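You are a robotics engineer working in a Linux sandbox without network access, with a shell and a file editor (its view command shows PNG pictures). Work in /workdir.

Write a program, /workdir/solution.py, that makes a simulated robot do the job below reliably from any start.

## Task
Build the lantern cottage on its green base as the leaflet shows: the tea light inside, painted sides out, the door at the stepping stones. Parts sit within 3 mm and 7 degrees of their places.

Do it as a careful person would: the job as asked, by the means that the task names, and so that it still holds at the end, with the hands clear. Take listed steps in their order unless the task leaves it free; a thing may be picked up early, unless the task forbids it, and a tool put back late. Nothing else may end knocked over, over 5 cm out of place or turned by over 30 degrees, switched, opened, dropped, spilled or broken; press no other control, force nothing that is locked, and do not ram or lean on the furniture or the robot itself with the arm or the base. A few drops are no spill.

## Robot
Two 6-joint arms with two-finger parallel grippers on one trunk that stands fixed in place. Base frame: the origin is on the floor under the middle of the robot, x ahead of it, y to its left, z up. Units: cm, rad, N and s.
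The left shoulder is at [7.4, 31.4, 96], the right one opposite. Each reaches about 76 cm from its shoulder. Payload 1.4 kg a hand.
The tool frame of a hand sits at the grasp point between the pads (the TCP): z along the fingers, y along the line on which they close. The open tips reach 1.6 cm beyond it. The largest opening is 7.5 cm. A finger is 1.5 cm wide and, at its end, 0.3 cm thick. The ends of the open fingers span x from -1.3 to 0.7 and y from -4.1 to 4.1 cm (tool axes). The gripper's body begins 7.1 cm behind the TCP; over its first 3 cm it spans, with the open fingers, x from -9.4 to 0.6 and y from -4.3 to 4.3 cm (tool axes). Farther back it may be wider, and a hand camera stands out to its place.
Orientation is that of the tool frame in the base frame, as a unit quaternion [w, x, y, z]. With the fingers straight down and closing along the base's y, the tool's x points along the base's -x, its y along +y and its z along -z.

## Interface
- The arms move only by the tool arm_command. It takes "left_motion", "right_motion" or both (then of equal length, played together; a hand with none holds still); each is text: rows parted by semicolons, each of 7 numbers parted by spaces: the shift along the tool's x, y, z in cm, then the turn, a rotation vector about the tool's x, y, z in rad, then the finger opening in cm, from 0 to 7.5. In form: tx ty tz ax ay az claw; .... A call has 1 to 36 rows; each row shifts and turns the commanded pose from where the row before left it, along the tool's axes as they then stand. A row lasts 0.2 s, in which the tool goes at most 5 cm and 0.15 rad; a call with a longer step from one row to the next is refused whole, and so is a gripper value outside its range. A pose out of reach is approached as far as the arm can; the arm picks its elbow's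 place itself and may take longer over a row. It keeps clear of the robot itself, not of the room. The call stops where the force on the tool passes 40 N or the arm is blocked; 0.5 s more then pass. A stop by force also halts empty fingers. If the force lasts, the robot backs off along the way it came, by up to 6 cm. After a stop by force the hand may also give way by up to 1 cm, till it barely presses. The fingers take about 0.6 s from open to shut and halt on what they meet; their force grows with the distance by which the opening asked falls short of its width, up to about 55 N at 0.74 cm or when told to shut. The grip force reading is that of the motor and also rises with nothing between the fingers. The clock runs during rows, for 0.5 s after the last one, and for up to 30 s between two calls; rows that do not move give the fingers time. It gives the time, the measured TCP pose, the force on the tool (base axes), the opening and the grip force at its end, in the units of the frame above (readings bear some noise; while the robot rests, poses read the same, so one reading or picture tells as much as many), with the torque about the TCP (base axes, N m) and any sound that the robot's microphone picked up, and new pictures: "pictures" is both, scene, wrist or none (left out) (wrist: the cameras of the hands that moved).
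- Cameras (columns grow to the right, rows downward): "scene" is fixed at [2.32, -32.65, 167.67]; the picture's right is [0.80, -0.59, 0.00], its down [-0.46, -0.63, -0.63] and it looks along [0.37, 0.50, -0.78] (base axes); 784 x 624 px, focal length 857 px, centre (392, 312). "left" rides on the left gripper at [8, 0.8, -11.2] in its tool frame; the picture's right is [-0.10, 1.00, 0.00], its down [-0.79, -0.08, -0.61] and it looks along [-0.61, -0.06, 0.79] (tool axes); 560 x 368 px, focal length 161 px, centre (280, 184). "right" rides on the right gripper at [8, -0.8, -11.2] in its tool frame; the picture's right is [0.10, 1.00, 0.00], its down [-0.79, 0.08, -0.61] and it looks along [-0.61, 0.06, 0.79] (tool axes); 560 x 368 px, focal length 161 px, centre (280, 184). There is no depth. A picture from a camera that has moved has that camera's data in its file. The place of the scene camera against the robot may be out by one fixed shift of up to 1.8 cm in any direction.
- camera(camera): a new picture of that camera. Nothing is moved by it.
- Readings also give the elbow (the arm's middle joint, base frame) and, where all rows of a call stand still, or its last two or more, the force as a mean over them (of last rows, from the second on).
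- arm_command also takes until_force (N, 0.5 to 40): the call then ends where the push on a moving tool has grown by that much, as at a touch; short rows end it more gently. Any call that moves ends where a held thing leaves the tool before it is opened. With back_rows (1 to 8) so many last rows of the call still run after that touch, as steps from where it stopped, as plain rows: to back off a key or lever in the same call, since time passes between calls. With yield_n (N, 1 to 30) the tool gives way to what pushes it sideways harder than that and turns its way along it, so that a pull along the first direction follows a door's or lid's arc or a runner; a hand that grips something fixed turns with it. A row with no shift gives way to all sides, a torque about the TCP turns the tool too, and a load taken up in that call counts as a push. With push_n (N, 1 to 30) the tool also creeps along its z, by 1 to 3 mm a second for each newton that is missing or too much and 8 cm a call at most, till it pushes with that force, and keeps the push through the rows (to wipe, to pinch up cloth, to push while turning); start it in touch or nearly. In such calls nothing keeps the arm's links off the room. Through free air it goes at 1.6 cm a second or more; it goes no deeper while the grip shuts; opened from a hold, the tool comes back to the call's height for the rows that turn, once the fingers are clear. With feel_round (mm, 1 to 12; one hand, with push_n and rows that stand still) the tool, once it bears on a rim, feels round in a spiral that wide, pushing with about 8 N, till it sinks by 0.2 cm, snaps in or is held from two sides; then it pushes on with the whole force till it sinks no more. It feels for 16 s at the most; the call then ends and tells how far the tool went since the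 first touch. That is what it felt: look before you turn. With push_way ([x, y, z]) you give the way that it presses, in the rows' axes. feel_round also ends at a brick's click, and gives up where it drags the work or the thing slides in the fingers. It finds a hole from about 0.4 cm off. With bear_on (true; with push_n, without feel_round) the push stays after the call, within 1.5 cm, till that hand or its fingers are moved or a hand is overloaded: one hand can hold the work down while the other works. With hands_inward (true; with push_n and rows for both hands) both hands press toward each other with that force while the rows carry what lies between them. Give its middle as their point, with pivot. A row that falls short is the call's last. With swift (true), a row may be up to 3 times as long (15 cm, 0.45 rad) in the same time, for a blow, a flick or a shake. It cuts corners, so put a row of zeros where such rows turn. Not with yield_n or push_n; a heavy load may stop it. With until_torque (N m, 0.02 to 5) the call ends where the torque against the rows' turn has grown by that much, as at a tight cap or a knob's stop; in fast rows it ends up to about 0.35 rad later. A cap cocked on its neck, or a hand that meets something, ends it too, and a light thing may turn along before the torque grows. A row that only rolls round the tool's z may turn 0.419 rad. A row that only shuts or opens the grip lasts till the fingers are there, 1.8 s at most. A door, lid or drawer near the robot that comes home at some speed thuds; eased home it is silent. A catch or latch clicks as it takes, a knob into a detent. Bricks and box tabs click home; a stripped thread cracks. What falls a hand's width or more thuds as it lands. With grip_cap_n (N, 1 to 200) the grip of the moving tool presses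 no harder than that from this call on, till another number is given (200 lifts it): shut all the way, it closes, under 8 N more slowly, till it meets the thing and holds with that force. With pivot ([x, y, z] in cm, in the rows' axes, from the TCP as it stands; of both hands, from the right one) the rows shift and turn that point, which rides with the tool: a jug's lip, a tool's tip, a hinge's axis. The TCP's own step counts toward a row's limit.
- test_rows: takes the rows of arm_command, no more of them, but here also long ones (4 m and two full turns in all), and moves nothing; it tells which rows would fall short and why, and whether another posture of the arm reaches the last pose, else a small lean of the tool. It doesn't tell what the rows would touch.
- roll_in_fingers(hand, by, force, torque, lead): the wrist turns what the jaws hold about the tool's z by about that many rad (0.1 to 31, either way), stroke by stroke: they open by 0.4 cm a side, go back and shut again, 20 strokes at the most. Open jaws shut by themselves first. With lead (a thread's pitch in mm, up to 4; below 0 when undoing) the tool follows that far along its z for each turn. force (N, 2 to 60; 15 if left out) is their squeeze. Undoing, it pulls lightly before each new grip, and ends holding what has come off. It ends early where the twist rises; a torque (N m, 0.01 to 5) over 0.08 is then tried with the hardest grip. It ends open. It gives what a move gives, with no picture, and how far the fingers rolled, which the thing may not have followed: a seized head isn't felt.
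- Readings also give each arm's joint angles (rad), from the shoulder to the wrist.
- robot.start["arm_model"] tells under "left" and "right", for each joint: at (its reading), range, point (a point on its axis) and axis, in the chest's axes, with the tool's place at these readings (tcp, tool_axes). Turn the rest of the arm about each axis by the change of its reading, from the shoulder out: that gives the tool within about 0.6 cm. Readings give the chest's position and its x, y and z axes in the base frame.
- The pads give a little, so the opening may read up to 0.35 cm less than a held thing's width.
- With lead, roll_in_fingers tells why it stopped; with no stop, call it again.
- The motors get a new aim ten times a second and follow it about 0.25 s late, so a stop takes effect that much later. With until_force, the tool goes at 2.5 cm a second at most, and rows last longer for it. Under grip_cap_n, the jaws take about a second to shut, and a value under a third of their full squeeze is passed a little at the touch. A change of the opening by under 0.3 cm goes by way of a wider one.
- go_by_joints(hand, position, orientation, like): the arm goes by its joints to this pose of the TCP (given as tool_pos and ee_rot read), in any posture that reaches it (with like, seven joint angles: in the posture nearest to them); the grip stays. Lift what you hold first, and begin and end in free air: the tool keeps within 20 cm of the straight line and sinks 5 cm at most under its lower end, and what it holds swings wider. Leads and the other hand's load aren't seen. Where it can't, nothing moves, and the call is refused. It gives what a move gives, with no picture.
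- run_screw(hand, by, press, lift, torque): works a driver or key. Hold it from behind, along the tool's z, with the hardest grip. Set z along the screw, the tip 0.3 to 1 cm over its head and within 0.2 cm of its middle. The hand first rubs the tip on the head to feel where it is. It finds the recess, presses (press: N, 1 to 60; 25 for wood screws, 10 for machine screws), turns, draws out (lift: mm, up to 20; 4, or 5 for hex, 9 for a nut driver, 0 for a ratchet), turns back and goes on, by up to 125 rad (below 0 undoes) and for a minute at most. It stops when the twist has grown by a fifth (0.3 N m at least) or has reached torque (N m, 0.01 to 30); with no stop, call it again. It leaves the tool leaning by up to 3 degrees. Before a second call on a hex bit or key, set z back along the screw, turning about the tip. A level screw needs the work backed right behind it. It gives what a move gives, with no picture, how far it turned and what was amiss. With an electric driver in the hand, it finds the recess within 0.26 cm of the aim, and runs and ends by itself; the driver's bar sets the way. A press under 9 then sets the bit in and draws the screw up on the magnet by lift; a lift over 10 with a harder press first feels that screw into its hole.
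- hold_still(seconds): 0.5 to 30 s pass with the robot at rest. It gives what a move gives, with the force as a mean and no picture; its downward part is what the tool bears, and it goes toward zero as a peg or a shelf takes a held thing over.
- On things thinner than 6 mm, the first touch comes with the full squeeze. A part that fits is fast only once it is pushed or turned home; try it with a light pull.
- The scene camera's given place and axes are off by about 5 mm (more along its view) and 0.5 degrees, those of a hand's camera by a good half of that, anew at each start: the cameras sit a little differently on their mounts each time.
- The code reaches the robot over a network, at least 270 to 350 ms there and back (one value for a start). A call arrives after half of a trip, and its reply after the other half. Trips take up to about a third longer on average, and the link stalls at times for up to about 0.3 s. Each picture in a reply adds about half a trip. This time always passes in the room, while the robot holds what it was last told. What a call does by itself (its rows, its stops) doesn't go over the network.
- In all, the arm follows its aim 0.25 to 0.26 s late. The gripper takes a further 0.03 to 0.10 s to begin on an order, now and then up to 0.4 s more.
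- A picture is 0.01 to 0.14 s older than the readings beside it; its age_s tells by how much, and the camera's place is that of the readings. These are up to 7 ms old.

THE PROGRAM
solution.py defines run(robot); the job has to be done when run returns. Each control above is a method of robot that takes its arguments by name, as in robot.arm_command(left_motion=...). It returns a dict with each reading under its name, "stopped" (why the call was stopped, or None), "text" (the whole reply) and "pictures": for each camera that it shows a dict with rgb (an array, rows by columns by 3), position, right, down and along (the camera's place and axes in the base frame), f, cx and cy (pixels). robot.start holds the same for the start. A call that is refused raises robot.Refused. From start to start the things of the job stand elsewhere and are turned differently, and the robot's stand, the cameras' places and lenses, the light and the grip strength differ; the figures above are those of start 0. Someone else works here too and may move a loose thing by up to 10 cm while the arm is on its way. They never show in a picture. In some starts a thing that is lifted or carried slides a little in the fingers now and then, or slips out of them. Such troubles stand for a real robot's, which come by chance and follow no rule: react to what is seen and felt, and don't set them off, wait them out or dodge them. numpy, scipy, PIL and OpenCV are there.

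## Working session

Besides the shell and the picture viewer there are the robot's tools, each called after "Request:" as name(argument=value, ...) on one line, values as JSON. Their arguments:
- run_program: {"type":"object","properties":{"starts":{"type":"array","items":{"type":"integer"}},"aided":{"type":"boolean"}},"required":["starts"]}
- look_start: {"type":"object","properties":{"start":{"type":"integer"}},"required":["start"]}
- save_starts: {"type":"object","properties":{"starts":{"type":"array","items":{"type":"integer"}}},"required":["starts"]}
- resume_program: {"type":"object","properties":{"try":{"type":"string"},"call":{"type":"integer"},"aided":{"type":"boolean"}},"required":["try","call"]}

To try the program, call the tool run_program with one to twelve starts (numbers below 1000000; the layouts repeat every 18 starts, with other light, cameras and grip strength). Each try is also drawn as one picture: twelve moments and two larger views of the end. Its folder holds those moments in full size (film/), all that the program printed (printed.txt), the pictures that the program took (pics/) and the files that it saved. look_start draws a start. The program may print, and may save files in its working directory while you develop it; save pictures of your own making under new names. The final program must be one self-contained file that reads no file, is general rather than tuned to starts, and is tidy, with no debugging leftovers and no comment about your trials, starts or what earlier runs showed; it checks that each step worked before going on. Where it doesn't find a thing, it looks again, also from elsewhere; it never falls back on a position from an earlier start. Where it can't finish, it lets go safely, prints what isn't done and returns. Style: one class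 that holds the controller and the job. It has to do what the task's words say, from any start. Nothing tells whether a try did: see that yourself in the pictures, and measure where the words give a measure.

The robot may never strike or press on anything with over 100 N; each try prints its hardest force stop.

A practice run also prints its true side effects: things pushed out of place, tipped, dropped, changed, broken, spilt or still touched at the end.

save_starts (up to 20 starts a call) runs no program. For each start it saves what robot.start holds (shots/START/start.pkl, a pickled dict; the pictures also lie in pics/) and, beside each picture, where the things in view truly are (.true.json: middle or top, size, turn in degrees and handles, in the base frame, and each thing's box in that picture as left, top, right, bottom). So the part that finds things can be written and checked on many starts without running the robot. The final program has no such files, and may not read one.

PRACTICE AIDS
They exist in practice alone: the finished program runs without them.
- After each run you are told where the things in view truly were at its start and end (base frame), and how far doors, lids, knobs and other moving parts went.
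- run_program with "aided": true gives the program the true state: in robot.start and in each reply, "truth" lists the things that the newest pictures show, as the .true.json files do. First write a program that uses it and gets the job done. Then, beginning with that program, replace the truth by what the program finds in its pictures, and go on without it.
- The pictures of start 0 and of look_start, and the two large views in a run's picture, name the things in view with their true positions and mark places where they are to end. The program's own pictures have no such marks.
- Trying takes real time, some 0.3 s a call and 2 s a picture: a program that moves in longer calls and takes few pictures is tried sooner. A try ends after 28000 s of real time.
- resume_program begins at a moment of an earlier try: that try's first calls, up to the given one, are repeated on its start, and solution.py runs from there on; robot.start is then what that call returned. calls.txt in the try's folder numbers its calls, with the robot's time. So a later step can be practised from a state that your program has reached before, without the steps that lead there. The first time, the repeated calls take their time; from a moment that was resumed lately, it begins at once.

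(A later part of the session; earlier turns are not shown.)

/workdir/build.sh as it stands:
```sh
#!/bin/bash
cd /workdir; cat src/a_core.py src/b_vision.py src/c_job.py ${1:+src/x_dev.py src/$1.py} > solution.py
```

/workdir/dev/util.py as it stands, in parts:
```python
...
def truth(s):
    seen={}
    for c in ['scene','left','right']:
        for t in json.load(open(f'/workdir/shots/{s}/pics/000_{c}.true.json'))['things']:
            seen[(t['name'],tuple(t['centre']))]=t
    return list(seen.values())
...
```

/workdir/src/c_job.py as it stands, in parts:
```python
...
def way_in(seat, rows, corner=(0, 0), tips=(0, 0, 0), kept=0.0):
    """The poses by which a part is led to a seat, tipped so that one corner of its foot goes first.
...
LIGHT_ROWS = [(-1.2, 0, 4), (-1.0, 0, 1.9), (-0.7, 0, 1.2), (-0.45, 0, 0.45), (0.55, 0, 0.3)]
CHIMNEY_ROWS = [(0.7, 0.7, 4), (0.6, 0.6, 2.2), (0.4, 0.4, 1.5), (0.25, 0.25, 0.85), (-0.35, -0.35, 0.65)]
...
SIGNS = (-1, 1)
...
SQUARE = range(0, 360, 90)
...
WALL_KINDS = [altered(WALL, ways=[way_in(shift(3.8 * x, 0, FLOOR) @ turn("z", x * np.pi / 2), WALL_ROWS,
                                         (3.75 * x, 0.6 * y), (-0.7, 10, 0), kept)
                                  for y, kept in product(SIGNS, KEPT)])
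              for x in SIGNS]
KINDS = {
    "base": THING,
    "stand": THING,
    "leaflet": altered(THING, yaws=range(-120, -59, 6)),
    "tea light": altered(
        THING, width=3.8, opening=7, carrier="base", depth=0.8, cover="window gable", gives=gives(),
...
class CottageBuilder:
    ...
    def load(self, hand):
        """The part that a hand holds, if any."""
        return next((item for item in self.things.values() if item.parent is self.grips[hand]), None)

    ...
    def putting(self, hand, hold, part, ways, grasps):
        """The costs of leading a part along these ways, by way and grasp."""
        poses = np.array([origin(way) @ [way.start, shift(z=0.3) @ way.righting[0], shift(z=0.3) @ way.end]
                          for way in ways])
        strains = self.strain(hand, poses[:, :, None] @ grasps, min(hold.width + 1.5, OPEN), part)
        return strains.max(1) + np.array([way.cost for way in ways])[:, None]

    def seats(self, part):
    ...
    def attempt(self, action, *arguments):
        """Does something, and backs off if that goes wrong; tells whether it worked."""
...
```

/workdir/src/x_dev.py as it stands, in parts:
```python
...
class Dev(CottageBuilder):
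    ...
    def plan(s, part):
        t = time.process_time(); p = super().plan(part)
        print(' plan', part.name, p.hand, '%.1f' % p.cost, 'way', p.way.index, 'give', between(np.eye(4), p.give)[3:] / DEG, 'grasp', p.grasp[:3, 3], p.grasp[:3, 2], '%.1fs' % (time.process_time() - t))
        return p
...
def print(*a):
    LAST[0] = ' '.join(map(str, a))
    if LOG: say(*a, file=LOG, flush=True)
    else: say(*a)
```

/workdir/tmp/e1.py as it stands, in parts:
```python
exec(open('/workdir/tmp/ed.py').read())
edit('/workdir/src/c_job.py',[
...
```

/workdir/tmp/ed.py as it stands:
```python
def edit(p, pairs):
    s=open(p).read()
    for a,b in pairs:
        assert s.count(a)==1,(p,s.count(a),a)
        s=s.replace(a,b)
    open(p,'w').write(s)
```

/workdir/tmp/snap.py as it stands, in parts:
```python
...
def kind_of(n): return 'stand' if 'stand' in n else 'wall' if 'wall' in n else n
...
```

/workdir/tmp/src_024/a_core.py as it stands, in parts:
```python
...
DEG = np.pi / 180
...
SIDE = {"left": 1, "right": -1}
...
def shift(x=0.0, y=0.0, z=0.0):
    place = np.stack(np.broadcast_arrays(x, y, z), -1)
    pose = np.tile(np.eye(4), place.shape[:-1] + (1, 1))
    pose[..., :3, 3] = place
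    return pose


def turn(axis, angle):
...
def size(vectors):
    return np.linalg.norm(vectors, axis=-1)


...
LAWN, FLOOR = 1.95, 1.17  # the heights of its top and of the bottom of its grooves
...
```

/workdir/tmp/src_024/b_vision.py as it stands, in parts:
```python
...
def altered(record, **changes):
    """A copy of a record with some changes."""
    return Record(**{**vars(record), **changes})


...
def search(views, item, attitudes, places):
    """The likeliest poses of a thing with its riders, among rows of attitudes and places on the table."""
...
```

```bash
cd /workdir && python tmp/tl.py 018 019 020 021 024 025; cat src/e8.py src/e7.py | head -40
```

```text
105 71
-180 12 6  far 8 3
-135 24 10  far 19 5
-90 19 17  far 8 6
-45 7 7  far 4 4
0 8 8  far 6 6
45 6 6  far 3 3
90 14 10  far 5 2
135 15 7  far 10 3
0 40 154+ -175+ 124+ -175+ 124+
1 55 170- -159x -129- 140+ -129- -99- -69+ 170- -159x -129- -69+ -69+
2 41 84+ -65+ -5+
3 53 -40+ -160+ -100+
4 51 -179+ 90+ -119- -149- 90+ -149- -179+
5 52 17+ 17+ 115+ -42+ -64+ 17+ 175+
6 53 -131- -131- -131- 18+ 78+ -161- 168- 138- -131- -131- -131- -41+ 138- -71x 138- -131- -131- -131+
7 50 69+ -55+ 124+ 154- -175+
8 45 -112+ 97- -52+ -82+
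9 56 3+ -56+ 123- 93- 123- 35+
10 50 -88- 61+ -88+ 151- -58+
11 43 -66+ 53+ -66+ 113+ -126+ 173+
12 39 -67+ -97+ -37+ 112+
13 50 -123- -33+ -93+ -93+
14 57 168+ 168+ -101+
15 44 96+ 6+ -23+ 156+
16 48 -50+ -140- 69+ -110+ 129+ -50+
17 40 27+ -122+ -62+
True [ 0.02  0.    0.34 -0.04 10.73 -0.01] [0.08 0.08 0.12 0.25 0.35 0.3 ]
False [-0.01  0.03  0.4   0.15 10.82  0.17] [0.1  0.08 0.14 0.35 0.34 0.36]

VAR = {k: [way_in(shift(z=FLOOR) @ turn("z", yaw * DEG), LIGHT_ROWS, (1.9, 0), (k, 0, 0)) for yaw in range(0, 360, 30)] for k in (10, 17, 24)}
def build(s):
    s.survey(); part = s.things['tea light']; res = {k: '' for k in VAR}
    for _ in range(5):
        if not s.load('left') and not s.load('right'): s.attempt(s.advance, [part])
    for i in range(21):
        k = list(VAR)[i % 3]; part.kind.ways = VAR[k]; part.failures = 0; part.tried = part.tried[-2:]; s.stats.clear(); print('VARIANT', k)
        if not s.load('left') and not s.load('right'): break
        s.attempt(s.advance, [part]); st = s.stats.get('TL', [])
        res[k] += 'o' if 'ok' in st else 'h' if 'high' in st else 'x' if 'x' in st else '?'
    s.stats.clear(); print(res)
Dev.build = build; Dev.repeats = 99
run = dev_run


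def run(robot):
    b = CottageBuilder(robot); rng = np.random.default_rng(int(robot.start['left_tool_pos'][0] * 100)); out = []
    for h in SIDE:
        b.travel(h, PARK[h])
    t = time.time()
    while time.time() - t < 420:
        h = ('left', 'right')[len(out) % 2]
        while True:
            q = rng.uniform(JOINT_LOW + .05, JOINT_HIGH - .05); T = links(h, q)[3]; p = T[:3, 3]
            if 24 < p[0] < 66 and -35 < p[1] < 58 and 75 < p[2] < 102 and T[2, 2] < -0.25 and solve(h, T)[1] > 1 and size(solve(h, T)[0] - q) < .01: break
        q0 = solve(h, b.command[h])[0]; qs = np.linspace(q0, q, 17); P = links(h, qs)[3]
        rows = "; ".join(" ".join(f"{v:.5f}" for v in (*row, 3)) for row in between(P[:-1], P[1:]))
        try: txt = robot.test_rows(**{h + '_motion': rows})['text']
        except robot.Refused as e: txt = 'REFUSED ' + str(e)
        out.append((h, qs, txt))
    pickle.dump(out, open('probe.pkl', 'wb')); say(len(out))
```

```bash
cd /workdir && cat > tmp/dirs.py <<'EOF'
import glob,re,sys,numpy as np
sys.path.insert(0,'/workdir/tmp'); from snap import *
sys.path.insert(0,'/workdir/dev'); import util
B={}
for k in range(18):
    t=next(t for t in util.truth(k)+util.truth(k+18) if 'base' in t['name']); B[k]=(*t['centre'][:2],t['yaw'])
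rows=[]
for f in sorted(sum((glob.glob(f'runs/{a}_start*/dev.txt') for a in sys.argv[1:]),[])):
    k=int(re.search(r'start(\d+)',f)[1])%18; L=open(f).read().split('\n'); cur=None; x,y,yaw=B[k]
    for i,l in enumerate(L):
        m=re.match(r'PLACE (.*) (left|right) way (\d+)',l)
        if m: cur=dict(n=m[1],hand=m[2],way=int(m[3])); continue
        if l.startswith('Setback'): cur=None
        if cur and l.startswith('RESULT'):
            n=kind_of(cur['n']); kind=KINDS[n]
            if n=='wall':
                t=re.search(r'\], (-?[\d.]+)',L[i+1])
                if not t: cur=None; continue
                kind=WALL_KINDS[int(np.sin(np.radians(float(t[1])-yaw))>0)]
            w=kind.ways[cur['way']]; R=(turn('z',yaw*DEG)@w.seat)[:2,:2]
            d=np.array([x-7.4,y-31.4*SIDE[cur['hand']]]); d/=size(d)
            rows.append((n,(d@R)*w.sides,'seated' in l,cur['way'])); cur=None
for n in ('tea light','window gable','wall','door gable','chimney','roof'):
    R=[r for r in rows if r[0]==n]; print(n,len(R),sum(r[2] for r in R))
    if n=='roof': continue
    for ax in (0,1):
        print('   axis',ax,' '.join('%d/%d'%(sum(r[2] for r in R if lo<=r[1][ax]<lo+.5),sum(lo<=r[1][ax]<lo+.5 for r in R)) for lo in (-1.001,-.501,-.001,.499)))
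EOF
python tmp/dirs.py 018 019 020 021 024 025
```

```text
Traceback (most recent call last):
  File "/workdir/tmp/dirs.py", line 20, in <module>
    w=kind.ways[cur['way']]; R=(turn('z',yaw*DEG)@w.seat)[:2,:2]
      ~~~~~~~~~^^^^^^^^^^^^
IndexError: list index out of range
```

```bash
cd /workdir && sed -i "s/            w=kind.ways\[cur\['way'\]\];/            if n=='door gable' and f<'runs\/021': cur=None; continue\n            w=kind.ways[cur['way']];/" tmp/dirs.py && python tmp/dirs.py 018 019 020 021 024 025
```

```text
Traceback (most recent call last):
  File "/workdir/tmp/dirs.py", line 21, in <module>
    w=kind.ways[cur['way']]; R=(turn('z',yaw*DEG)@w.seat)[:2,:2]
      ~~~~~~~~~^^^^^^^^^^^^
IndexError: list index out of range
```

```bash
cd /workdir && python tmp/dirs.py 020 021 024 025; python tmp/dirs.py 019 020 021 024 025 2>&1 | tail -17
```

```text
tea light 73 48
   axis 0 14/34 9/13 10/11 15/15
   axis 1 0/0 0/0 48/73 0/0
window gable 71 45
   axis 0 12/23 4/9 4/8 25/31
   axis 1 36/56 4/5 3/4 2/6
wall 87 76
   axis 0 26/35 4/5 11/11 35/36
   axis 1 43/48 14/15 8/13 11/11
door gable 27 14
   axis 0 6/13 4/5 0/1 4/8
   axis 1 6/16 2/5 2/2 4/4
chimney 27 23
   axis 0 7/7 3/3 2/3 11/14
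   axis 1 2/6 1/1 4/4 16/16
roof 26 23
tea light 86 59
   axis 0 15/36 12/16 14/16 18/18
   axis 1 0/0 0/0 59/86 0/0
window gable 84 56
   axis 0 15/27 6/12 5/9 30/36
   axis 1 43/64 5/7 5/6 3/7
wall 112 98
   axis 0 34/44 5/7 15/15 44/46
   axis 1 57/64 17/19 12/17 12/12
door gable 27 14
   axis 0 6/13 4/5 0/1 4/8
   axis 1 6/16 2/5 2/2 4/4
chimney 39 34
   axis 0 10/10 4/4 4/5 16/20
   axis 1 2/7 1/1 6/6 25/25
roof 39 34
```

```bash
cd /workdir && for f in runs/021_*/dev.txt runs/020_*/dev.txt; do echo -n "$(echo $f | cut -d/ -f2) "; grep -E '^PLACE (door|window) gable|^RESULT (door|window) gable|caught|sunk' $f | awk '/PLACE/{p=1; printf " %s%s%s:", substr($2,1,1), substr($4,1,1), $6} p&&/caught False/{printf "x"} p&&/sunk False/{printf "h"} /RESULT/{if(p&&/seated/)printf "+"; p=0}'; echo; done
```

```text
021_start59  wr0:+ dl2:h dlNone: dl0:h dl2:+
021_start69  wr0:+ dlNone: dl2:h dl0:x dl2:h dlNone: dr1:h dr3:+
021_start70  wr7:h wr3:+ dl0:+
021_start73  wrNone: wr3:+ dl1:+
021_start77  wr0:+ dlNone: dl2:+
021_start78  wr6:+ dl0:h dl2:x dl0:h dlNone: dl2:+
021_start79  wr0:+ dlNone: dl0:h dl2:+
021_start80  wl0:+ dl0:+
021_start81  wrNone: wl2:x wl3:+ dl0:+
021_start82  wr0:+ dlNone: dl2:h dl2:h dl0:x dlNone: dl3:+
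021_start83  wl7:+ dl0:+
021_start84  wl0:+ dl0:+
020_start59  wr0:+ dl2:h dlNone: dl0:+
020_start63  wrNone: wl2:+ dl0:+
020_start65  wl3:h wl6:+ dl0:+
020_start68  wrNone: wr0:+ dl0:+
020_start69  wr0:+ dlNone: dl2:h dl0:x dl2:h dlNone: dr0:+
020_start70  wr7:+ dl0:h dl2:+
020_start71  wr0:h wr2:h wr4:+ dl2:+
020_start72  wr0:+ dl2:+
020_start73  wrNone: wr3:x wr7:x wr3:h wrNone: wr6:x wr6:+ dl1:+
020_start74  wl0: dl0:+
020_start75  wrNone: wr0:x wr4:+
020_start76  wrNone: wl3:+ dl0:+
```

```bash
cd /workdir && for r in 021_start59 021_start69 021_start78 021_start79 021_start82; do echo "== $r"; awk '/PICK door gable/{p=1} /PICK roof/{p=0} p' runs/$r/dev.txt | awk '/ plan /{pl=$0} /PLACE/&&!/None/{print pl} /caught/{print "C", prev} /sunk/{print $2, prev} {prev=$0}' | sed -E "s/ +look .*rel / /; s/\] [a-z][a-z].* [0-9.]+s$/]/; s/ plan door gable//; s/give \[[^]]*\]//" | cut -c1-120; done
```

```text
== 021_start59
 left 3.2 way 2 
C [0.03 0.15 0.37 9.56 4.52 -0.46]
False [0.37 -0.55 0.72 -0.33 0.39 0.47]
 left 0.9 way 0 
C [0.16 0.14 0.66 9.79 -3.71 0.77]
False [0.80 -0.01 0.74 0.34 1.60 0.38]
 left 1.4 way 2 
C [0.03 0.06 0.60 8.62 3.38 -1.34]
True [-0.00 0.01 0.01 0.45 0.48 0.37]
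== 021_start69
 left 0.0 way 2 
C [0.03 0.16 0.60 8.61 3.37 -0.58]
False [0.09 -0.62 0.86 -1.13 1.00 0.29]
 left 0.1 way 0 
C [0.50 0.21 0.70 9.50 -3.13 -0.04]
 left 0.7 way 2 
C [0.02 0.13 0.59 8.98 3.34 -0.79]
False [0.05 -0.77 0.86 -0.77 0.98 0.16]
 right 1.7 way 1 
C [-0.06 0.30 0.49 9.41 -4.12 0.70]
False [0.09 -0.25 0.72 3.77 -0.60 -0.15]
 right 1.8 way 3 
C [0.12 0.27 0.47 10.05 3.35 -0.53]
True [0.15 0.12 -0.03 3.80 0.02 0.23]
== 021_start78
 left 0.0 way 0 
C [0.03 0.20 0.48 9.12 -4.00 0.16]
False [-0.11 -0.44 0.77 -0.57 -0.66 -0.12]
 left 0.5 way 2 
C [0.59 0.22 0.89 9.49 3.30 -0.10]
 left 0.7 way 0 
C [0.02 0.19 0.44 9.20 -4.25 0.36]
False [-0.09 -0.30 0.78 -0.30 -0.80 -0.28]
 left 0.7 way 2 
C [0.00 0.12 0.36 9.54 4.15 -0.66]
True [0.06 0.04 0.01 0.61 -0.29 0.02]
== 021_start79
 left 0.8 way 0 
C [0.44 0.08 0.61 9.48 -3.49 0.37]
False [0.78 -0.02 0.66 -0.71 1.06 -0.57]
 left 0.6 way 2 
C [0.21 -0.00 0.35 8.68 3.11 -0.62]
True [0.18 -0.07 0.12 0.27 0.61 -0.10]
== 021_start82
 left 0.1 way 2 
C [0.01 0.11 0.55 8.86 4.43 -0.96]
False [-0.18 -0.52 0.80 -0.79 1.00 0.67]
 left 0.8 way 2 
C [0.03 0.18 0.53 8.90 4.00 -0.53]
False [0.20 -0.17 0.79 -0.02 0.18 0.70]
 left 0.8 way 0 
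C [0.66 0.12 0.75 9.13 -3.18 0.09]
 left 1.0 way 3 
C [0.04 0.18 0.56 9.13 4.07 -0.82]
True [0.05 0.01 0.02 4.42 0.87 0.01]
```

```bash
cd /workdir && python - <<'EOF'
exec(open('/workdir/tmp/ed.py').read())
edit('src/c_job.py',[('''        """The costs of leading a part along these ways, by way and grasp."""
''','''        """The costs of leading a part along these ways, by way and grasp.

        A soft arm creeps outward as it bears down, so the side that guides the part had better lie that way.
        """
'''),
('''        return strains.max(1) + np.array([way.cost for way in ways])[:, None]
''','''        inward = (0, 30 * SIDE[hand]) - poses[:, -1, :2, 3]
        against = (poses[:, -1, :2, 0] * inward).sum(1) / size(inward) * [way.sides[0] for way in ways]
        return strains.max(1) + (3 * np.maximum(against, 0) + [way.cost for way in ways])[:, None]
''')])
EOF
timeout 280 python tmp/p3.py 1 6 | cut -c1-100; ./build.sh e5 && python -c "import solution" && awk 'length>120' src/[abc]_*.py | wc -l
```

```text
layout 1
   tea light left 4.3 way 1
   SO 4.3 -0.1
   window gable right 12.5 way None
   window gable right 4.3 way 6
   second wall left 0.5 way 0
   first wall right 6.0 way None
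   first wall left 0.9 way 3
   door gable left 2.8 way 3
   roof left 0.6 way 0
   chimney left 4.4 way 1
The cottage is built.
  left  rows 1124 13s
layout 6
   chimney right 6.8 way None
   tea light left 3.2 way 2
   SO 4.6 0.0
   window gable right 6.7 way 3
   first wall right 1.0 way 0
   second wall left 10.1 way None
   second wall right 5.2 way 4
   door gable left 1.4 way 2
   roof left 4.9 way 0
   chimney left 1.1 way 1
The cottage is built.
  left  rows 1121 21s
0
```

Request:
run_program(starts=[106,114,132,117,109,112,133,134,135,136,137,138], aided=true)

```text
start 106: the program ran to its end; ended at 396 s after 183 calls; force stops 0; side effects: none; picture: runs/026_start106/film.png
truly, at the start (base frame, cm): cottage base middle [48.6, 5.3, 76.1], turned -23.0 degrees; door gable middle [55.3, 27.0, 80.0], turned -95.0 degrees; cottage wall middle [48.4, 27.6, 77.7], turned -95.0 degrees; window gable middle [56.4, -17.2, 80.0], turned -118.0 degrees; cottage wall middle [50.2, -13.9, 77.7], turned -118.0 degrees; cottage roof middle [38.6, 42.7, 78.5], turned -36.0 degrees; chimney middle [40.6, -11.3, 75.4], turned 26.0 degrees; electric tea light middle [31.9, -2.6, 75.8], turned -119.0 degrees; slotted stand middle [51.8, 27.3, 74.8], turned -95.0 degrees
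truly, at the end (base frame, cm): cottage base middle [48.6, 5.3, 76.1], turned -23.0 degrees; door gable middle [45.6, 3.1, 80.5], turned -24.0 degrees; window gable middle [49.1, 11.2, 80.5], turned 156.0 degrees; cottage wall middle [43.8, 8.8, 78.2], turned -114.0 degrees; cottage roof middle [47.3, 7.1, 84.3], turned -23.0 degrees; chimney middle [48.7, 10.4, 89.0], turned 68.0 degrees; door lever middle [8.9, 62.2, 102.1], turned to -0.0 degrees (shut 0.0, open 40.0); slotted stand middle [51.8, 27.3, 74.8], turned -95.0 degrees; slotted stand middle [52.9, -15.5, 74.8], turned -117.0 degrees
truly, parts that move: door lever turns from 0 (shut) to 40 (open) degrees: -0 at the start, -0 to -0 on the way, -0 at the end
The cottage is built. TL ok | WG ok | FW ok | SW ok | DG ok | R ok | C ok wall 707 cpu 82

start 114: the program ran to its end; ended at 463 s after 212 calls; force stops 0; side effects: none; picture: runs/026_start114/film.png
truly, at the start (base frame, cm): cottage base middle [55.7, 7.6, 76.1], turned -8.0 degrees; door gable middle [57.3, 26.4, 80.0], turned -86.0 degrees; cottage wall middle [50.3, 26.0, 77.7], turned -86.0 degrees; window gable middle [59.1, -10.9, 80.0], turned -87.0 degrees; cottage wall middle [52.1, -11.2, 77.7], turned -87.0 degrees; cottage roof middle [45.9, 45.7, 78.5], turned -146.0 degrees; chimney middle [54.6, -21.8, 75.4], turned -105.0 degrees; electric tea light middle [38.7, -8.5, 75.8], turned 24.0 degrees; door lever middle [13.9, 62.2, 102.1], turned to -0.0 degrees (shut 0.0, open 40.0); slotted stand middle [55.6, -11.1, 74.8], turned -87.0 degrees; slotted stand middle [53.8, 26.2, 74.8], turned -86.0 degrees; door middle [-15.0, 62.2, 99.9], turned to 0.0 degrees (shut 0.0, open 100.0)
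truly, at the end (base frame, cm): cottage base middle [55.7, 7.6, 76.1], turned -9.0 degrees; door gable middle [53.3, 4.7, 80.5], turned -9.0 degrees; window gable middle [54.6, 13.4, 80.5], turned 171.0 degrees; cottage wall middle [50.1, 9.7, 78.2], turned -99.0 degrees; cottage roof middle [53.9, 8.9, 84.3], turned -9.0 degrees; chimney middle [54.3, 12.4, 89.1], turned 171.0 degrees; slotted stand middle [53.6, 26.2, 74.8], turned -86.0 degrees
truly, parts that move: door lever turns from 0 (shut) to 40 (open) degrees: -0 at the start, -0 to -0 on the way, -0 at the end; door turns from 0 (shut) to 100 (open) degrees: 0 at the start, 0 to 0 on the way, 0 at the end
The cottage is built. C T ~ ok | TL ok | WG ok | FW ok | SW ok | DG ok | R ok wall 790 cpu 88

start 132: the program ran to its end; ended at 455 s after 204 calls; force stops 0; side effects: none; picture: runs/026_start132/film.png
truly, at the start (base frame, cm): cottage base middle [55.7, 7.6, 76.1], turned -8.0 degrees; door gable middle [57.3, 26.4, 80.0], turned -86.0 degrees; cottage wall middle [50.3, 26.0, 77.7], turned -86.0 degrees; window gable middle [59.1, -10.9, 80.0], turned -87.0 degrees; cottage wall middle [52.1, -11.2, 77.7], turned -87.0 degrees; cottage roof middle [45.9, 45.7, 78.5], turned -146.0 degrees; chimney middle [54.6, -21.8, 75.4], turned -105.0 degrees; electric tea light middle [38.7, -8.5, 75.8], turned 24.0 degrees; door lever middle [13.9, 62.2, 102.1], turned to -0.0 degrees (shut 0.0, open 40.0); slotted stand middle [53.8, 26.2, 74.8], turned -86.0 degrees; door middle [-15.0, 62.2, 99.9], turned to 0.0 degrees (shut 0.0, open 100.0)
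truly, at the end (base frame, cm): cottage base middle [55.7, 7.7, 76.1], turned -9.0 degrees; door gable middle [53.3, 4.8, 80.5], turned -9.0 degrees; window gable middle [54.6, 13.5, 80.5], turned 171.0 degrees; cottage wall middle [50.1, 9.8, 78.2], turned -99.0 degrees; cottage roof middle [53.9, 9.0, 84.3], turned -9.0 degrees; chimney middle [54.4, 12.6, 89.1], turned 86.0 degrees; door lever middle [13.9, 62.2, 102.1], turned to -0.0 degrees (shut 0.0, open 40.0); slotted stand middle [53.6, 26.2, 74.8], turned -86.0 degrees
truly, parts that move: door lever turns from 0 (shut) to 40 (open) degrees: -0 at the start, -0 to -0 on the way, -0 at the end; door turns from 0 (shut) to 100 (open) degrees: 0 at the start, 0 to 0 on the way, 0 at the end
The cottage is built. C T ok | TL ok | WG ok | FW ok | SW ok | DG ok | R ok wall 750 cpu 89

start 117: the program ran to its end; ended at 683 s after 343 calls; force stops 0; side effects: none; picture: runs/026_start117/film.png
truly, at the start (base frame, cm): cottage base middle [53.0, 2.0, 76.1], turned -87.0 degrees; door gable middle [62.2, 26.3, 80.0], turned -71.0 degrees; cottage wall middle [55.6, 24.0, 77.7], turned -71.0 degrees; window gable middle [55.8, -17.0, 80.0], turned -79.0 degrees; cottage wall middle [48.9, -18.3, 77.7], turned -79.0 degrees; cottage roof middle [43.0, 28.6, 78.5], turned 164.0 degrees; chimney middle [36.5, -7.5, 75.4], turned 118.0 degrees; electric tea light middle [64.2, -29.7, 75.8], turned -64.0 degrees; slotted stand middle [52.3, -17.6, 74.8], turned -79.0 degrees; slotted stand middle [58.9, 25.2, 74.8], turned -71.0 degrees
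truly, at the end (base frame, cm): cottage base middle [53.1, 2.0, 76.1], turned -87.0 degrees; door gable middle [49.7, 3.8, 80.5], turned -87.0 degrees; cottage wall middle [54.4, 0.3, 78.2], turned 3.0 degrees; window gable middle [58.7, 4.2, 80.5], turned 93.0 degrees; cottage roof middle [54.2, 4.0, 84.3], turned -88.0 degrees; chimney middle [57.8, 4.1, 89.1], turned -87.0 degrees; door lever middle [13.9, 57.2, 102.1], turned to -0.0 degrees (shut 0.0, open 40.0); slotted stand middle [52.3, -17.7, 74.8], turned -79.0 degrees; slotted stand middle [58.6, 25.1, 74.8], turned -71.0 degrees
truly, parts that move: door lever turns from 0 (shut) to 40 (open) degrees: -0 at the start, -0 to -0 on the way, -0 at the end
The cottage is built. TL ok | WG ~ T ok TURN ok UNSEATED + | ! the window gable is not to be seen. the window gable is not where it was. | SW ~ ~ x ~ ok | FW T ~ ok | DG ~ ok | R ~ ok | C high high high T ok wall 1173 cpu 138

start 109: the program ran to its end; ended at 678 s after 321 calls; force stops 0; side effects: none; picture: runs/026_start109/film.png
truly, at the start (base frame, cm): cottage base middle [54.1, 2.1, 76.1], turned -102.0 degrees; door gable middle [55.2, 22.0, 80.0], turned -111.0 degrees; cottage wall middle [48.7, 24.5, 77.7], turned -111.0 degrees; window gable middle [61.8, -19.2, 80.0], turned -97.0 degrees; cottage wall middle [54.8, -18.3, 77.7], turned -97.0 degrees; cottage roof middle [50.2, 44.4, 78.5], turned -68.0 degrees; chimney middle [40.2, -0.8, 75.4], turned -42.0 degrees; electric tea light middle [44.0, -17.3, 75.8], turned -74.0 degrees; slotted stand middle [52.0, 23.3, 74.8], turned -111.0 degrees; slotted stand middle [58.3, -18.7, 74.8], turned -97.0 degrees; door lever middle [13.9, 57.2, 102.1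], turned to -0.0 degrees (shut 0.0, open 40.0)
truly, at the end (base frame, cm): cottage base middle [54.1, 2.1, 76.1], turned -102.0 degrees; door gable middle [51.4, 4.7, 80.5], turned -102.0 degrees; window gable middle [60.1, 2.8, 80.5], turned 78.0 degrees; cottage wall middle [55.0, 0.1, 78.2], turned -12.0 degrees; cottage roof middle [55.7, 3.8, 84.3], turned -102.0 degrees; chimney middle [59.3, 2.9, 89.1], turned -102.0 degrees; door lever middle [13.9, 57.2, 102.1], turned to -0.0 degrees (shut 0.0, open 40.0); slotted stand middle [52.2, 23.2, 74.8], turned -111.0 degrees; slotted stand middle [58.0, -18.7, 74.8], turned -98.0 degrees
truly, parts that move: door lever turns from 0 (shut) to 40 (open) degrees: -0 at the start, -0 to -0 on the way, -0 at the end
The cottage is built. TL ok | WG T ok | ! the window gable slid down as it was lifted. | SW ok | FW T ok | DG ~ ~ ok | R ok | C high high high T ok wall 1103 cpu 110

start 112: the program ran to its end; ended at 535 s after 252 calls; force stops 0; side effects: none; picture: runs/026_start112/film.png
truly, at the start (base frame, cm): cottage base middle [53.7, 8.5, 76.1], turned -86.0 degrees; door gable middle [56.7, 25.1, 80.0], turned -90.0 degrees; cottage wall middle [49.7, 25.0, 77.7], turned -90.0 degrees; window gable middle [54.0, -14.9, 80.0], turned -127.0 degrees; cottage wall middle [48.4, -10.7, 77.7], turned -127.0 degrees; cottage roof middle [62.0, 41.9, 78.5], turned -174.0 degrees; chimney middle [62.5, -23.9, 75.4], turned 97.0 degrees; electric tea light middle [52.3, -30.8, 75.8], turned 31.0 degrees; door lever middle [13.9, 62.2, 102.1], turned to -0.0 degrees (shut 0.0, open 40.0); slotted stand middle [53.2, 25.0, 74.8], turned -90.0 degrees; door middle [-15.0,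 62.2, 99.9], turned to 0.0 degrees (shut 0.0, open 100.0)
truly, at the end (base frame, cm): cottage base middle [53.7, 8.5, 76.1], turned -86.0 degrees; door gable middle [50.4, 10.2, 80.5], turned -86.0 degrees; cottage wall middle [55.1, 6.8, 78.2], turned 4.0 degrees; window gable middle [59.2, 10.9, 80.5], turned 94.0 degrees; cottage roof middle [54.7, 10.5, 84.3], turned -86.0 degrees; chimney middle [58.4, 10.7, 89.1], turned -176.0 degrees; door lever middle [13.9, 62.2, 102.1], turned to -0.0 degrees (shut 0.0, open 40.0); slotted stand middle [53.2, 25.0, 74.8], turned -90.0 degrees; slotted stand middle [51.3, -13.0, 74.8], turned -128.0 degrees
truly, parts that move: door lever turns from 0 (shut) to 40 (open) degrees: -0 at the start, -0 to -0 on the way, -0 at the end; door turns from 0 (shut) to 100 (open) degrees: 0 at the start, 0 to 0 on the way, 0 at the end
The cottage is built. C T ok | TL T ok | WG T ~ ok | SW ~ ok | FW ok | DG ok | R ~ ok wall 865 cpu 108

start 133: the program ran to its end; ended at 620 s after 281 calls; force stops 0; side effects: none; picture: runs/026_start133/film.png
truly, at the start (base frame, cm): cottage base middle [49.2, 4.1, 76.1], turned 91.0 degrees; door gable middle [51.7, 23.2, 80.0], turned -89.0 degrees; cottage wall middle [44.7, 23.1, 77.7], turned -89.0 degrees; window gable middle [54.8, -16.4, 80.0], turned -100.0 degrees; cottage wall middle [47.9, -15.2, 77.7], turned -100.0 degrees; cottage roof middle [37.2, 39.8, 78.5], turned 138.0 degrees; chimney middle [48.9, -30.6, 75.4], turned -91.0 degrees; electric tea light middle [34.4, -9.9, 75.8], turned -36.0 degrees; slotted stand middle [51.3, -15.8, 74.8], turned -100.0 degrees; slotted stand middle [48.2, 23.1, 74.8], turned -89.0 degrees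; leaflet middle [71.4, -5.5, 87.3], turned -84.0 degrees
truly, at the end (base frame, cm): cottage base middle [49.1, 4.1, 76.1], turned 91.0 degrees; door gable middle [52.4, 2.1, 80.5], turned 91.0 degrees; cottage wall middle [47.9, -1.8, 78.2], turned 0.0 degrees; window gable middle [43.5, 2.0, 80.5], turned -89.0 degrees; cottage roof middle [48.1, 2.1, 84.3], turned 91.0 degrees; chimney middle [44.6, 2.1, 89.0], turned -89.0 degrees; slotted stand middle [48.2, 23.1, 74.8], turned -89.0 degrees; slotted stand middle [51.1, -15.8, 74.8], turned -100.0 degrees
truly, parts that move: door lever turns from 0 (shut) to 40 (open) degrees: -0 at the start, -0 to -0 on the way, -0 at the end
The cottage is built. TL ok | WG ok | SW ~ x ok | FW ok | DG T x ~ ~ x high T ok | R ok | C ok wall 1063 cpu 122

start 134: the program ran to its end; ended at 453 s after 203 calls; force stops 0; side effects: none; picture: runs/026_start134/film.png
truly, at the start (base frame, cm): cottage base middle [47.6, 10.0, 76.1], turned -171.0 degrees; door gable middle [59.8, 31.6, 80.0], turned -88.0 degrees; cottage wall middle [52.8, 31.3, 77.7], turned -88.0 degrees; window gable middle [53.0, -8.3, 80.0], turned -96.0 degrees; cottage wall middle [46.1, -7.6, 77.7], turned -96.0 degrees; cottage roof middle [42.3, 36.6, 78.5], turned 14.0 degrees; chimney middle [60.6, 5.5, 75.4], turned 121.0 degrees; electric tea light middle [36.3, -7.0, 75.8], turned 100.0 degrees; slotted stand middle [56.3, 31.4, 74.8], turned -88.0 degrees; slotted stand middle [49.5, -8.0, 74.8], turned -96.0 degrees
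truly, at the end (base frame, cm): cottage base middle [47.6, 10.0, 76.1], turned -171.0 degrees; door gable middle [49.2, 13.4, 80.5], turned -172.0 degrees; window gable middle [50.5, 4.7, 80.5], turned 9.0 degrees; cottage wall middle [46.0, 8.4, 78.2], turned -81.0 degrees; cottage roof middle [49.9, 9.1, 84.3], turned -171.0 degrees; chimney middle [50.5, 5.5, 89.0], turned -172.0 degrees; slotted stand middle [56.1, 31.4, 74.8], turned -88.0 degrees; slotted stand middle [49.3, -7.8, 74.8], turned -95.0 degrees
The cottage is built. C T ok | TL ok | WG ok | SW ok | FW ok | DG ok | R ok wall 760 cpu 91

start 135: the program ran to its end; ended at 602 s after 289 calls; force stops 0; side effects: none; picture: runs/026_start135/film.png
truly, at the start (base frame, cm): cottage base middle [53.0, 2.0, 76.1], turned -87.0 degrees; door gable middle [62.2, 26.3, 80.0], turned -71.0 degrees; cottage wall middle [55.6, 24.0, 77.7], turned -71.0 degrees; window gable middle [55.8, -17.0, 80.0], turned -79.0 degrees; cottage wall middle [48.9, -18.3, 77.7], turned -79.0 degrees; cottage roof middle [43.0, 28.6, 78.5], turned 164.0 degrees; chimney middle [36.5, -7.5, 75.4], turned 118.0 degrees; electric tea light middle [64.2, -29.7, 75.8], turned -64.0 degrees; slotted stand middle [52.3, -17.6, 74.8], turned -79.0 degrees; slotted stand middle [58.9, 25.2, 74.8], turned -71.0 degrees
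truly, at the end (base frame, cm): cottage base middle [53.1, 1.9, 76.1], turned -87.0 degrees; door gable middle [49.8, 3.7, 80.5], turned -87.0 degrees; cottage wall middle [54.4, 0.2, 78.2], turned 3.0 degrees; window gable middle [58.7, 4.1, 80.5], turned 93.0 degrees; cottage roof middle [54.3, 3.9, 84.3], turned -87.0 degrees; chimney middle [57.9, 4.0, 89.1], turned -177.0 degrees; door lever middle [13.9, 57.2, 102.1], turned to -0.0 degrees (shut 0.0, open 40.0); slotted stand middle [52.2, -17.7, 74.8], turned -79.0 degrees; slotted stand middle [58.4, 25.0, 74.8], turned -70.0 degrees
truly, parts that move: door lever turns from 0 (shut) to 40 (open) degrees: -0 at the start, -0 to -0 on the way, -0 at the end
The cottage is built. TL x ok | WG T ok | SW ok | FW ok | DG ok | R ok | C high high x T ok wall 1040 cpu 118

start 136: the program ran to its end; ended at 620 s after 293 calls; force stops 0; side effects: none; picture: runs/026_start136/film.png
truly, at the start (base frame, cm): cottage base middle [45.4, 2.5, 76.1], turned 100.0 degrees; door gable middle [55.3, 21.4, 80.0], turned -83.0 degrees; cottage wall middle [48.3, 20.6, 77.7], turned -83.0 degrees; window gable middle [53.7, -20.4, 80.0], turned -84.0 degrees; cottage wall middle [46.7, -21.1, 77.7], turned -84.0 degrees; cottage roof middle [41.9, 37.8, 78.5], turned -62.0 degrees; chimney middle [57.5, -10.0, 75.4], turned 174.0 degrees; electric tea light middle [37.2, -19.4, 75.8], turned 150.0 degrees; slotted stand middle [50.2, -20.7, 74.8], turned -84.0 degrees; slotted stand middle [51.8, 21.0, 74.8], turned -83.0 degrees
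truly, at the end (base frame, cm): cottage base middle [45.4, 2.5, 76.1], turned 100.0 degrees; door gable middle [48.9, 1.0, 80.5], turned 100.0 degrees; window gable middle [40.2, -0.4, 80.5], turned -80.0 degrees; cottage wall middle [45.2, -3.5, 78.2], turned 10.0 degrees; cottage roof middle [44.6, 0.3, 84.3], turned 99.0 degrees; chimney middle [41.1, -0.3, 89.1], turned -173.0 degrees; slotted stand middle [50.1, -20.7, 74.8], turned -84.0 degrees; slotted stand middle [51.8, 21.0, 74.8], turned -83.0 degrees
truly, parts that move: door lever turns from 0 (shut) to 40 (open) degrees: -0 at the start, -0 to -0 on the way, -0 at the end
The cottage is built. TL x x high T ok | WG ok | FW ok | SW x ok | DG T ok | R T ok | C ok wall 1008 cpu 116

start 137: the program ran to its end; ended at 497 s after 210 calls; force stops 0; side effects: none; picture: runs/026_start137/film.png
truly, at the start (base frame, cm): cottage base middle [48.2, 17.7, 76.1], turned -85.0 degrees; door gable middle [53.5, 34.9, 80.0], turned -102.0 degrees; cottage wall middle [46.7, 36.4, 77.7], turned -102.0 degrees; window gable middle [52.9, -3.1, 80.0], turned -106.0 degrees; cottage wall middle [46.2, -1.2, 77.7], turned -106.0 degrees; cottage roof middle [32.6, 37.1, 78.5], turned -15.0 degrees; chimney middle [36.4, 2.1, 75.4], turned -142.0 degrees; electric tea light middle [27.5, 22.4, 75.8], turned -146.0 degrees; slotted stand middle [49.5, -2.2, 74.8], turned -106.0 degrees; slotted stand middle [50.1, 35.6, 74.8], turned -102.0 degrees; leaflet middle [70.4, 20.7, 87.3], turned -94.0 degrees
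truly, at the end (base frame, cm): cottage base middle [48.2, 17.7, 76.1], turned -85.0 degrees; door gable middle [44.9, 19.4, 80.5], turned -85.0 degrees; window gable middle [53.7, 20.1, 80.5], turned 95.0 degrees; cottage wall middle [49.7, 16.0, 78.2], turned 5.0 degrees; cottage roof middle [49.2, 19.7, 84.3], turned -85.0 degrees; chimney middle [52.9, 20.0, 89.1], turned -176.0 degrees; slotted stand middle [50.1, 35.7, 74.8], turned -102.0 degrees
truly, parts that move: door lever turns from 0 (shut) to 40 (open) degrees: -0 at the start, -0 to -0 on the way, -0 at the end
The cottage is built. TL ok | WG T ok | FW ok | SW ok | DG ok | R ok | C ok wall 795 cpu 102

start 138: the program ran to its end; ended at 413 s after 190 calls; force stops 0; side effects: none; picture: runs/026_start138/film.png
truly, at the start (base frame, cm): cottage base middle [43.5, 14.9, 76.1], turned 178.0 degrees; door gable middle [55.8, 35.4, 80.0], turned -70.0 degrees; cottage wall middle [49.2, 33.0, 77.7], turned -70.0 degrees; window gable middle [54.0, -11.5, 80.0], turned -83.0 degrees; cottage wall middle [47.1, -12.4, 77.7], turned -83.0 degrees; cottage roof middle [44.5, 52.9, 78.5], turned -105.0 degrees; chimney middle [34.9, 1.3, 75.4], turned 60.0 degrees; electric tea light middle [39.1, -8.6, 75.8], turned 16.0 degrees; door lever middle [8.9, 67.2, 102.1], turned to -0.0 degrees (shut 0.0, open 40.0); slotted stand middle [52.5, 34.2, 74.8], turned -70.0 degrees; slotted stand middle [50.5, -12.0, 74.8], turned -83.0 degrees
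truly, at the end (base frame, cm): cottage base middle [43.5, 14.9, 76.1], turned 178.0 degrees; door gable middle [45.7, 18.0, 80.5], turned 178.0 degrees; window gable middle [45.4, 9.2, 80.5], turned -2.0 degrees; cottage wall middle [41.6, 13.7, 78.2], turned -92.0 degrees; cottage roof middle [45.5, 13.6, 84.3], turned 178.0 degrees; chimney middle [45.5, 10.0, 89.0], turned -1.0 degrees; slotted stand middle [52.2, 34.1, 74.8], turned -70.0 degrees; door lever middle [8.9, 67.2, 102.1], turned to -0.0 degrees (shut 0.0, open 40.0); slotted stand middle [50.1, -11.8, 74.8], turned -83.0 degrees
truly, parts that move: door lever turns from 0 (shut) to 40 (open) degrees: -0 at the start, -0 to -0 on the way, -0 at the end
The cottage is built. TL ok | WG ok | FW ok | SW ok | DG ~ ok | R ok | C high ok wall 695 cpu 77
```

```bash
cd /workdir && cp tmp/solution_023.py solution.py; cp -r src tmp/src_026; python tmp/endcheck.py 026; show(){ echo "== $1"; awk "/PICK $2/{p=1} /PICK $3/{p=0} p" runs/$1/dev.txt | awk '/ plan /{pl=$0} /PLACE/&&!/None/{print pl} /caught/{print "C", prev} /sunk/{print $2, prev} {prev=$0}' | sed -E "s/ +look .*err / err /; s/\] [a-z][a-z]+ [a-z0-9].* [0-9.]+s$/]/; s/ plan $2//; s/give \[[^]]*\]//" | cut -c1-140; }; show 026_start109 chimney XX; show 026_start135 chimney XX; show 026_start117 chimney XX; show 026_start136 "tea light" window; show 026_start135 "tea light" window
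```

```text
026_start106 7 base moved 0.0 max 0.16 1
026_start109 7 base moved 0.0 max 0.21 1 chim 0.21 0
026_start112 7 base moved 0.0 max 0.17 1
026_start114 7 base moved 0.0 max 0.31 0 chim 0.31 0
026_start117 7 base moved 0.1 max 0.17 1
026_start132 7 base moved 0.1 max 0.19 5 chim 0.19 5
026_start133 7 base moved 0.1 max 0.26 1 chim 0.26 0
026_start134 7 base moved 0.0 max 0.21 1 chim 0.21 1
026_start135 7 base moved 0.1 max 0.21 1 chim 0.21 0
026_start136 7 base moved 0.0 max 0.15 3
026_start137 7 base moved 0.0 max 0.18 1
026_start138 7 base moved 0.0 max 0.19 1
== 026_start109
 left 2.4 way 10  grasp [0.02 0.01 2.58] [ 0.   -0.76 -0.65] 0.0s
C err [-0.11 0.17 0.43 -0.06] rel [-0.01 -0.26 0.64 8.78 9.23 -0.65] lag [-0.47 -0.12 0.02 -0.05 0.57 -0.07]
False err [0.02 0.13 0.35 -0.04] rel [0.48 -0.34 1.10 -2.23 -0.37 -0.16] lag [-0.51 0.16 -1.30 0.57 1.85 0.04]
 left 3.1 way 10  grasp [0.   0.01 2.58] [ 0.   -0.76 -0.65] 0.0s
C err [-0.13 0.16 0.40 -0.07] rel [-0.02 -0.15 0.70 8.35 9.20 -0.36] lag [-0.41 -0.13 -0.05 0.05 0.86 -0.02]
False err [0.02 0.06 0.31 -0.04] rel [0.51 -0.38 1.12 -2.09 0.05 -0.65] lag [-0.56 0.21 -1.29 0.86 2.01 0.19]
 left 3.7 way 10  grasp [0.   0.01 2.58] [ 0.   -0.76 -0.65] 0.0s
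C err [-0.11 0.18 0.41 -0.07] rel [-0.03 -0.17 0.69 8.34 9.36 0.10] lag [-0.42 -0.11 -0.03 0.09 0.68 -0.40]
False err [-0.01 0.13 0.34 0.08] rel [0.51 -0.54 1.12 -2.37 0.10 -0.09] lag [-0.79 0.27 -1.35 1.18 2.45 -0.23]
 left 4.3 way 10  grasp [-0.02 -0.08  2.4 ] [-0.   -0.76 -0.64] 0.0s
C err [0.07 0.17 0.25 -0.06] rel [-0.04 0.02 0.57 8.86 9.07 -0.42] lag [-0.35 -0.13 0.06 -0.21 0.13 0.09]
True err [0.10 0.09 0.18 -0.10] rel [0.04 -0.11 0.02 -0.41 -0.66 0.25] lag [-0.24 -0.15 -0.30 -0.20 0.46 -0.05]
== 026_start135
 left 0.3 way 10  grasp [-0.01 -0.02  2.55] [-0.   -0.77 -0.64] 0.0s
C err [-0.19 0.03 0.42 0.04] rel [0.09 -0.13 0.72 9.16 8.67 0.28] lag [-0.29 -0.27 -0.07 0.01 0.45 -0.54]
False err [-0.15 0.05 0.43 -0.11] rel [0.54 -0.44 1.14 -2.11 0.83 -0.12] lag [-0.52 0.15 -1.42 0.64 2.10 -0.20]
 left 1.1 way 10  grasp [-0.02 -0.02  2.54] [-0.   -0.77 -0.64] 0.0s
C err [-0.17 0.03 0.37 0.04] rel [0.08 -0.03 0.76 8.77 8.75 -0.12] lag [-0.36 -0.25 -0.18 0.03 0.50 -0.18]
False err [-0.11 0.10 0.40 -0.11] rel [0.51 -0.55 1.14 -2.04 0.70 -0.37] lag [-0.61 0.14 -1.43 0.62 2.22 0.11]
 left 1.8 way 10  grasp [-0.02 -0.02  2.54] [-0.   -0.77 -0.64] 0.0s
C err [-0.14 -0.03 0.50 -0.08] rel [0.40 -0.09 1.04 8.24 8.87 0.11] lag [-0.66 -0.02 -0.78 0.24 1.45 -0.24]
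 left 2.2 way 10  grasp [ 0.   -0.19  2.19] [-0.   -0.77 -0.64] 0.0s
C err [-0.01 -0.01 0.08 0.03] rel [0.10 0.05 0.88 8.95 8.33 -0.06] lag [-0.32 -0.22 -0.21 -0.31 0.43 -0.20]
True err [0.04 -0.02 0.12 0.00] rel [0.08 -0.01 0.07 0.25 -0.03 -0.14] lag [-0.09 -0.12 -0.27 -0.13 -0.09 -0.12]
== 026_start117
 left 0.3 way 10  grasp [-0.01 -0.16  2.62] [-0.   -0.77 -0.64] 0.0s
C err [-0.07 0.00 0.40 0.01] rel [0.06 -0.07 0.78 8.32 9.03 -1.29] lag [-0.19 -0.23 -0.16 -0.19 0.81 -0.18]
False err [-0.06 0.04 0.36 -0.05] rel [0.60 -0.60 1.10 -1.17 0.39 0.11] lag [-0.43 0.10 -1.33 0.72 1.86 0.03]
 left 1.2 way 10  grasp [-0.03 -0.16  2.62] [-0.   -0.77 -0.64] 0.0s
C err [-0.12 -0.01 0.37 0.02] rel [0.02 -0.02 0.65 8.52 8.97 -0.93] lag [-0.17 -0.25 -0.10 -0.26 0.56 -0.16]
False err [0.01 0.05 0.27 -0.04] rel [0.54 -0.25 1.15 -2.07 0.13 0.02] lag [-0.54 0.11 -1.34 0.47 2.25 -0.00]
 left 1.9 way 10  grasp [-0.02 -0.16  2.62] [-0.   -0.77 -0.64] 0.0s
C err [-0.10 -0.06 0.38 -0.07] rel [-0.03 0.04 0.54 8.54 9.19 0.00] lag [-0.22 -0.20 -0.00 -0.17 0.40 -0.45]
False err [-0.07 0.04 0.37 0.03] rel [0.58 -0.70 1.09 -0.81 0.07 -0.37] lag [-0.60 0.06 -1.38 0.65 2.10 -0.20]
 left 2.7 way 12  grasp [1.14 0.   2.96] [-0.77  0.   -0.64] 0.0s
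C err [0.14 0.02 -0.03 0.02] rel [0.14 0.11 0.95 8.74 -8.38 1.26] lag [-0.09 -0.12 -0.34 -0.32 0.61 -0.36]
True err [0.17 0.02 -0.09 -0.01] rel [0.26 0.09 0.10 -0.13 0.31 -0.09] lag [0.22 0.01 -0.35 -0.08 0.48 0.02]
== 026_start136
 right 2.4 way 7  grasp [ 0.15 -0.12  2.74] [-0.27  0.23 -0.93] 0.0s
C err [-0.10 0.11 0.51 -0.84] rel [0.72 0.02 0.77 0.30 10.23 0.02] lag [-0.07 0.09 -0.41 -0.21 0.04 -0.07]
 right 2.8 way 8  grasp [ 0.14 -0.11  2.75] [-0.27  0.23 -0.93] 0.0s
C err [-0.17 0.03 0.45 -0.75] rel [0.52 0.12 0.74 0.19 9.84 0.29] lag [-0.02 -0.00 -0.35 -0.07 0.12 -0.14]
 right 3.0 way 7  grasp [ 0.14 -0.1   2.75] [-0.27  0.23 -0.93] 0.0s
C err [-0.15 0.09 0.57 -0.82] rel [0.08 0.16 0.63 0.57 10.97 0.04] lag [0.14 -0.43 -0.38 -0.73 -0.10 -0.04]
False err [-0.09 0.01 0.32 -0.32] rel [0.61 0.20 0.75 0.44 -0.31 -0.52] lag [-0.31 0.07 -0.91 -0.37 0.52 0.30]
 left 3.6 way 5  grasp [-0.2  -0.17  2.58] [ 0.13  0.11 -0.99] 0.0s
C err [0.08 0.17 0.36 -0.84] rel [0.11 0.01 0.50 -0.14 10.01 0.14] lag [-0.12 -0.37 -0.24 -0.06 -0.04 -0.15]
True err [-0.04 0.12 0.22 -0.32] rel [0.16 0.01 -0.01 0.51 0.05 -0.34] lag [-0.15 -0.10 -0.26 0.06 0.41 0.07]
== 026_start135
 right 3.2 way 3  grasp [-0.65 -0.01  2.52] [ 0.64 -0.   -0.77] 0.0s
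C err [0.18 0.03 0.39 -0.75] rel [0.67 0.27 0.73 0.54 9.49 0.27] lag [-0.20 -0.02 -0.39 -0.57 0.40 0.09]
 right 3.1 way 5  grasp [-0.65 -0.01  2.53] [ 0.64 -0.   -0.76] 0.0s
C err [0.18 0.06 0.32 -0.83] rel [0.25 -0.03 0.28 0.09 10.56 0.21] lag [0.13 0.14 0.02 0.49 -0.22 -0.17]
True err [-0.09 0.02 0.25 -0.23] rel [0.33 -0.03 -0.04 -0.03 -0.03 0.18] lag [-0.22 0.06 -0.46 -0.14 0.11 -0.03]
```

```bash
cd /workdir && cat > src/e11.py <<'EOF'


def light_way(i, rows, tilt): return way_in(shift(z=FLOOR) @ turn("z", 30 * i * DEG), LIGHT_ROWS[:3] + rows, (1.9, 0), (tilt, 0, 0))
def peg_way(i, rows, tilt):
    yaw, x, y = list(product(SQUARE, SIGNS, SIGNS))[i]
    return way_in(shift(0, 3.59, 7.79) @ turn("z", yaw * DEG), CHIMNEY_ROWS[:3] + rows, (0.66 * x, 0.66 * y), (tilt, tilt, 0))
VARIANTS = {
    'tea light': (light_way, 'TL', {'A': (LIGHT_ROWS[3:], 10), 'B': ([(-0.45, 0, 0.25), (0.5, 0, 0.1)], 10), 'C': ([(-0.55, 0, 0.2), (0.5, 0, 0.1)], 14)}),
    'chimney': (peg_way, 'C', {'a': (CHIMNEY_ROWS[3:], 9), 'b': (CHIMNEY_ROWS[3:] + [(-0.3, -0.3, 0.35)], 9), 'c': ([(0.25, 0.25, 0.7), (-0.3, -0.3, 0.5), (-0.25, -0.25, 0.2)], 9)}),
}
RES = {}
class Exp(Dev):
    def place(s, part, plan):
        if part.name in VARIANTS and plan.way.carrier and part.name not in RES:
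            make, key, V = VARIANTS[part.name]; RES[part.name] = res = {n: '' for n in V}
            s.repeats = 99; names = list(V); k0 = int(s.reply['time_s'] * 10) % len(names)
            for k in range(3 * len(names)):
                n = names[(k + k0) % len(names)]; print('VARIANT', n); s.stats[key] = []
                if not s.load(plan.hand): break
                s.attempt(super().place, part, altered(plan, way=altered(make(plan.way.index, *V[n]), carrier=plan.way.carrier, index=plan.way.index)))
                st = s.stats[key]; res[n] += 'o' if 'ok' in st else 'h' if 'high' in st else 'x' if 'x' in st else '?'
            s.repeats = 1; part.failures = 0; part.tried = []; s.stats[key] = ['%s:%s' % kv for kv in res.items()]
            return
        super().place(part, plan)
Dev = Exp
run = dev_run
EOF
./build.sh e11 && python -c "import solution"
```

```text
(no output)
```

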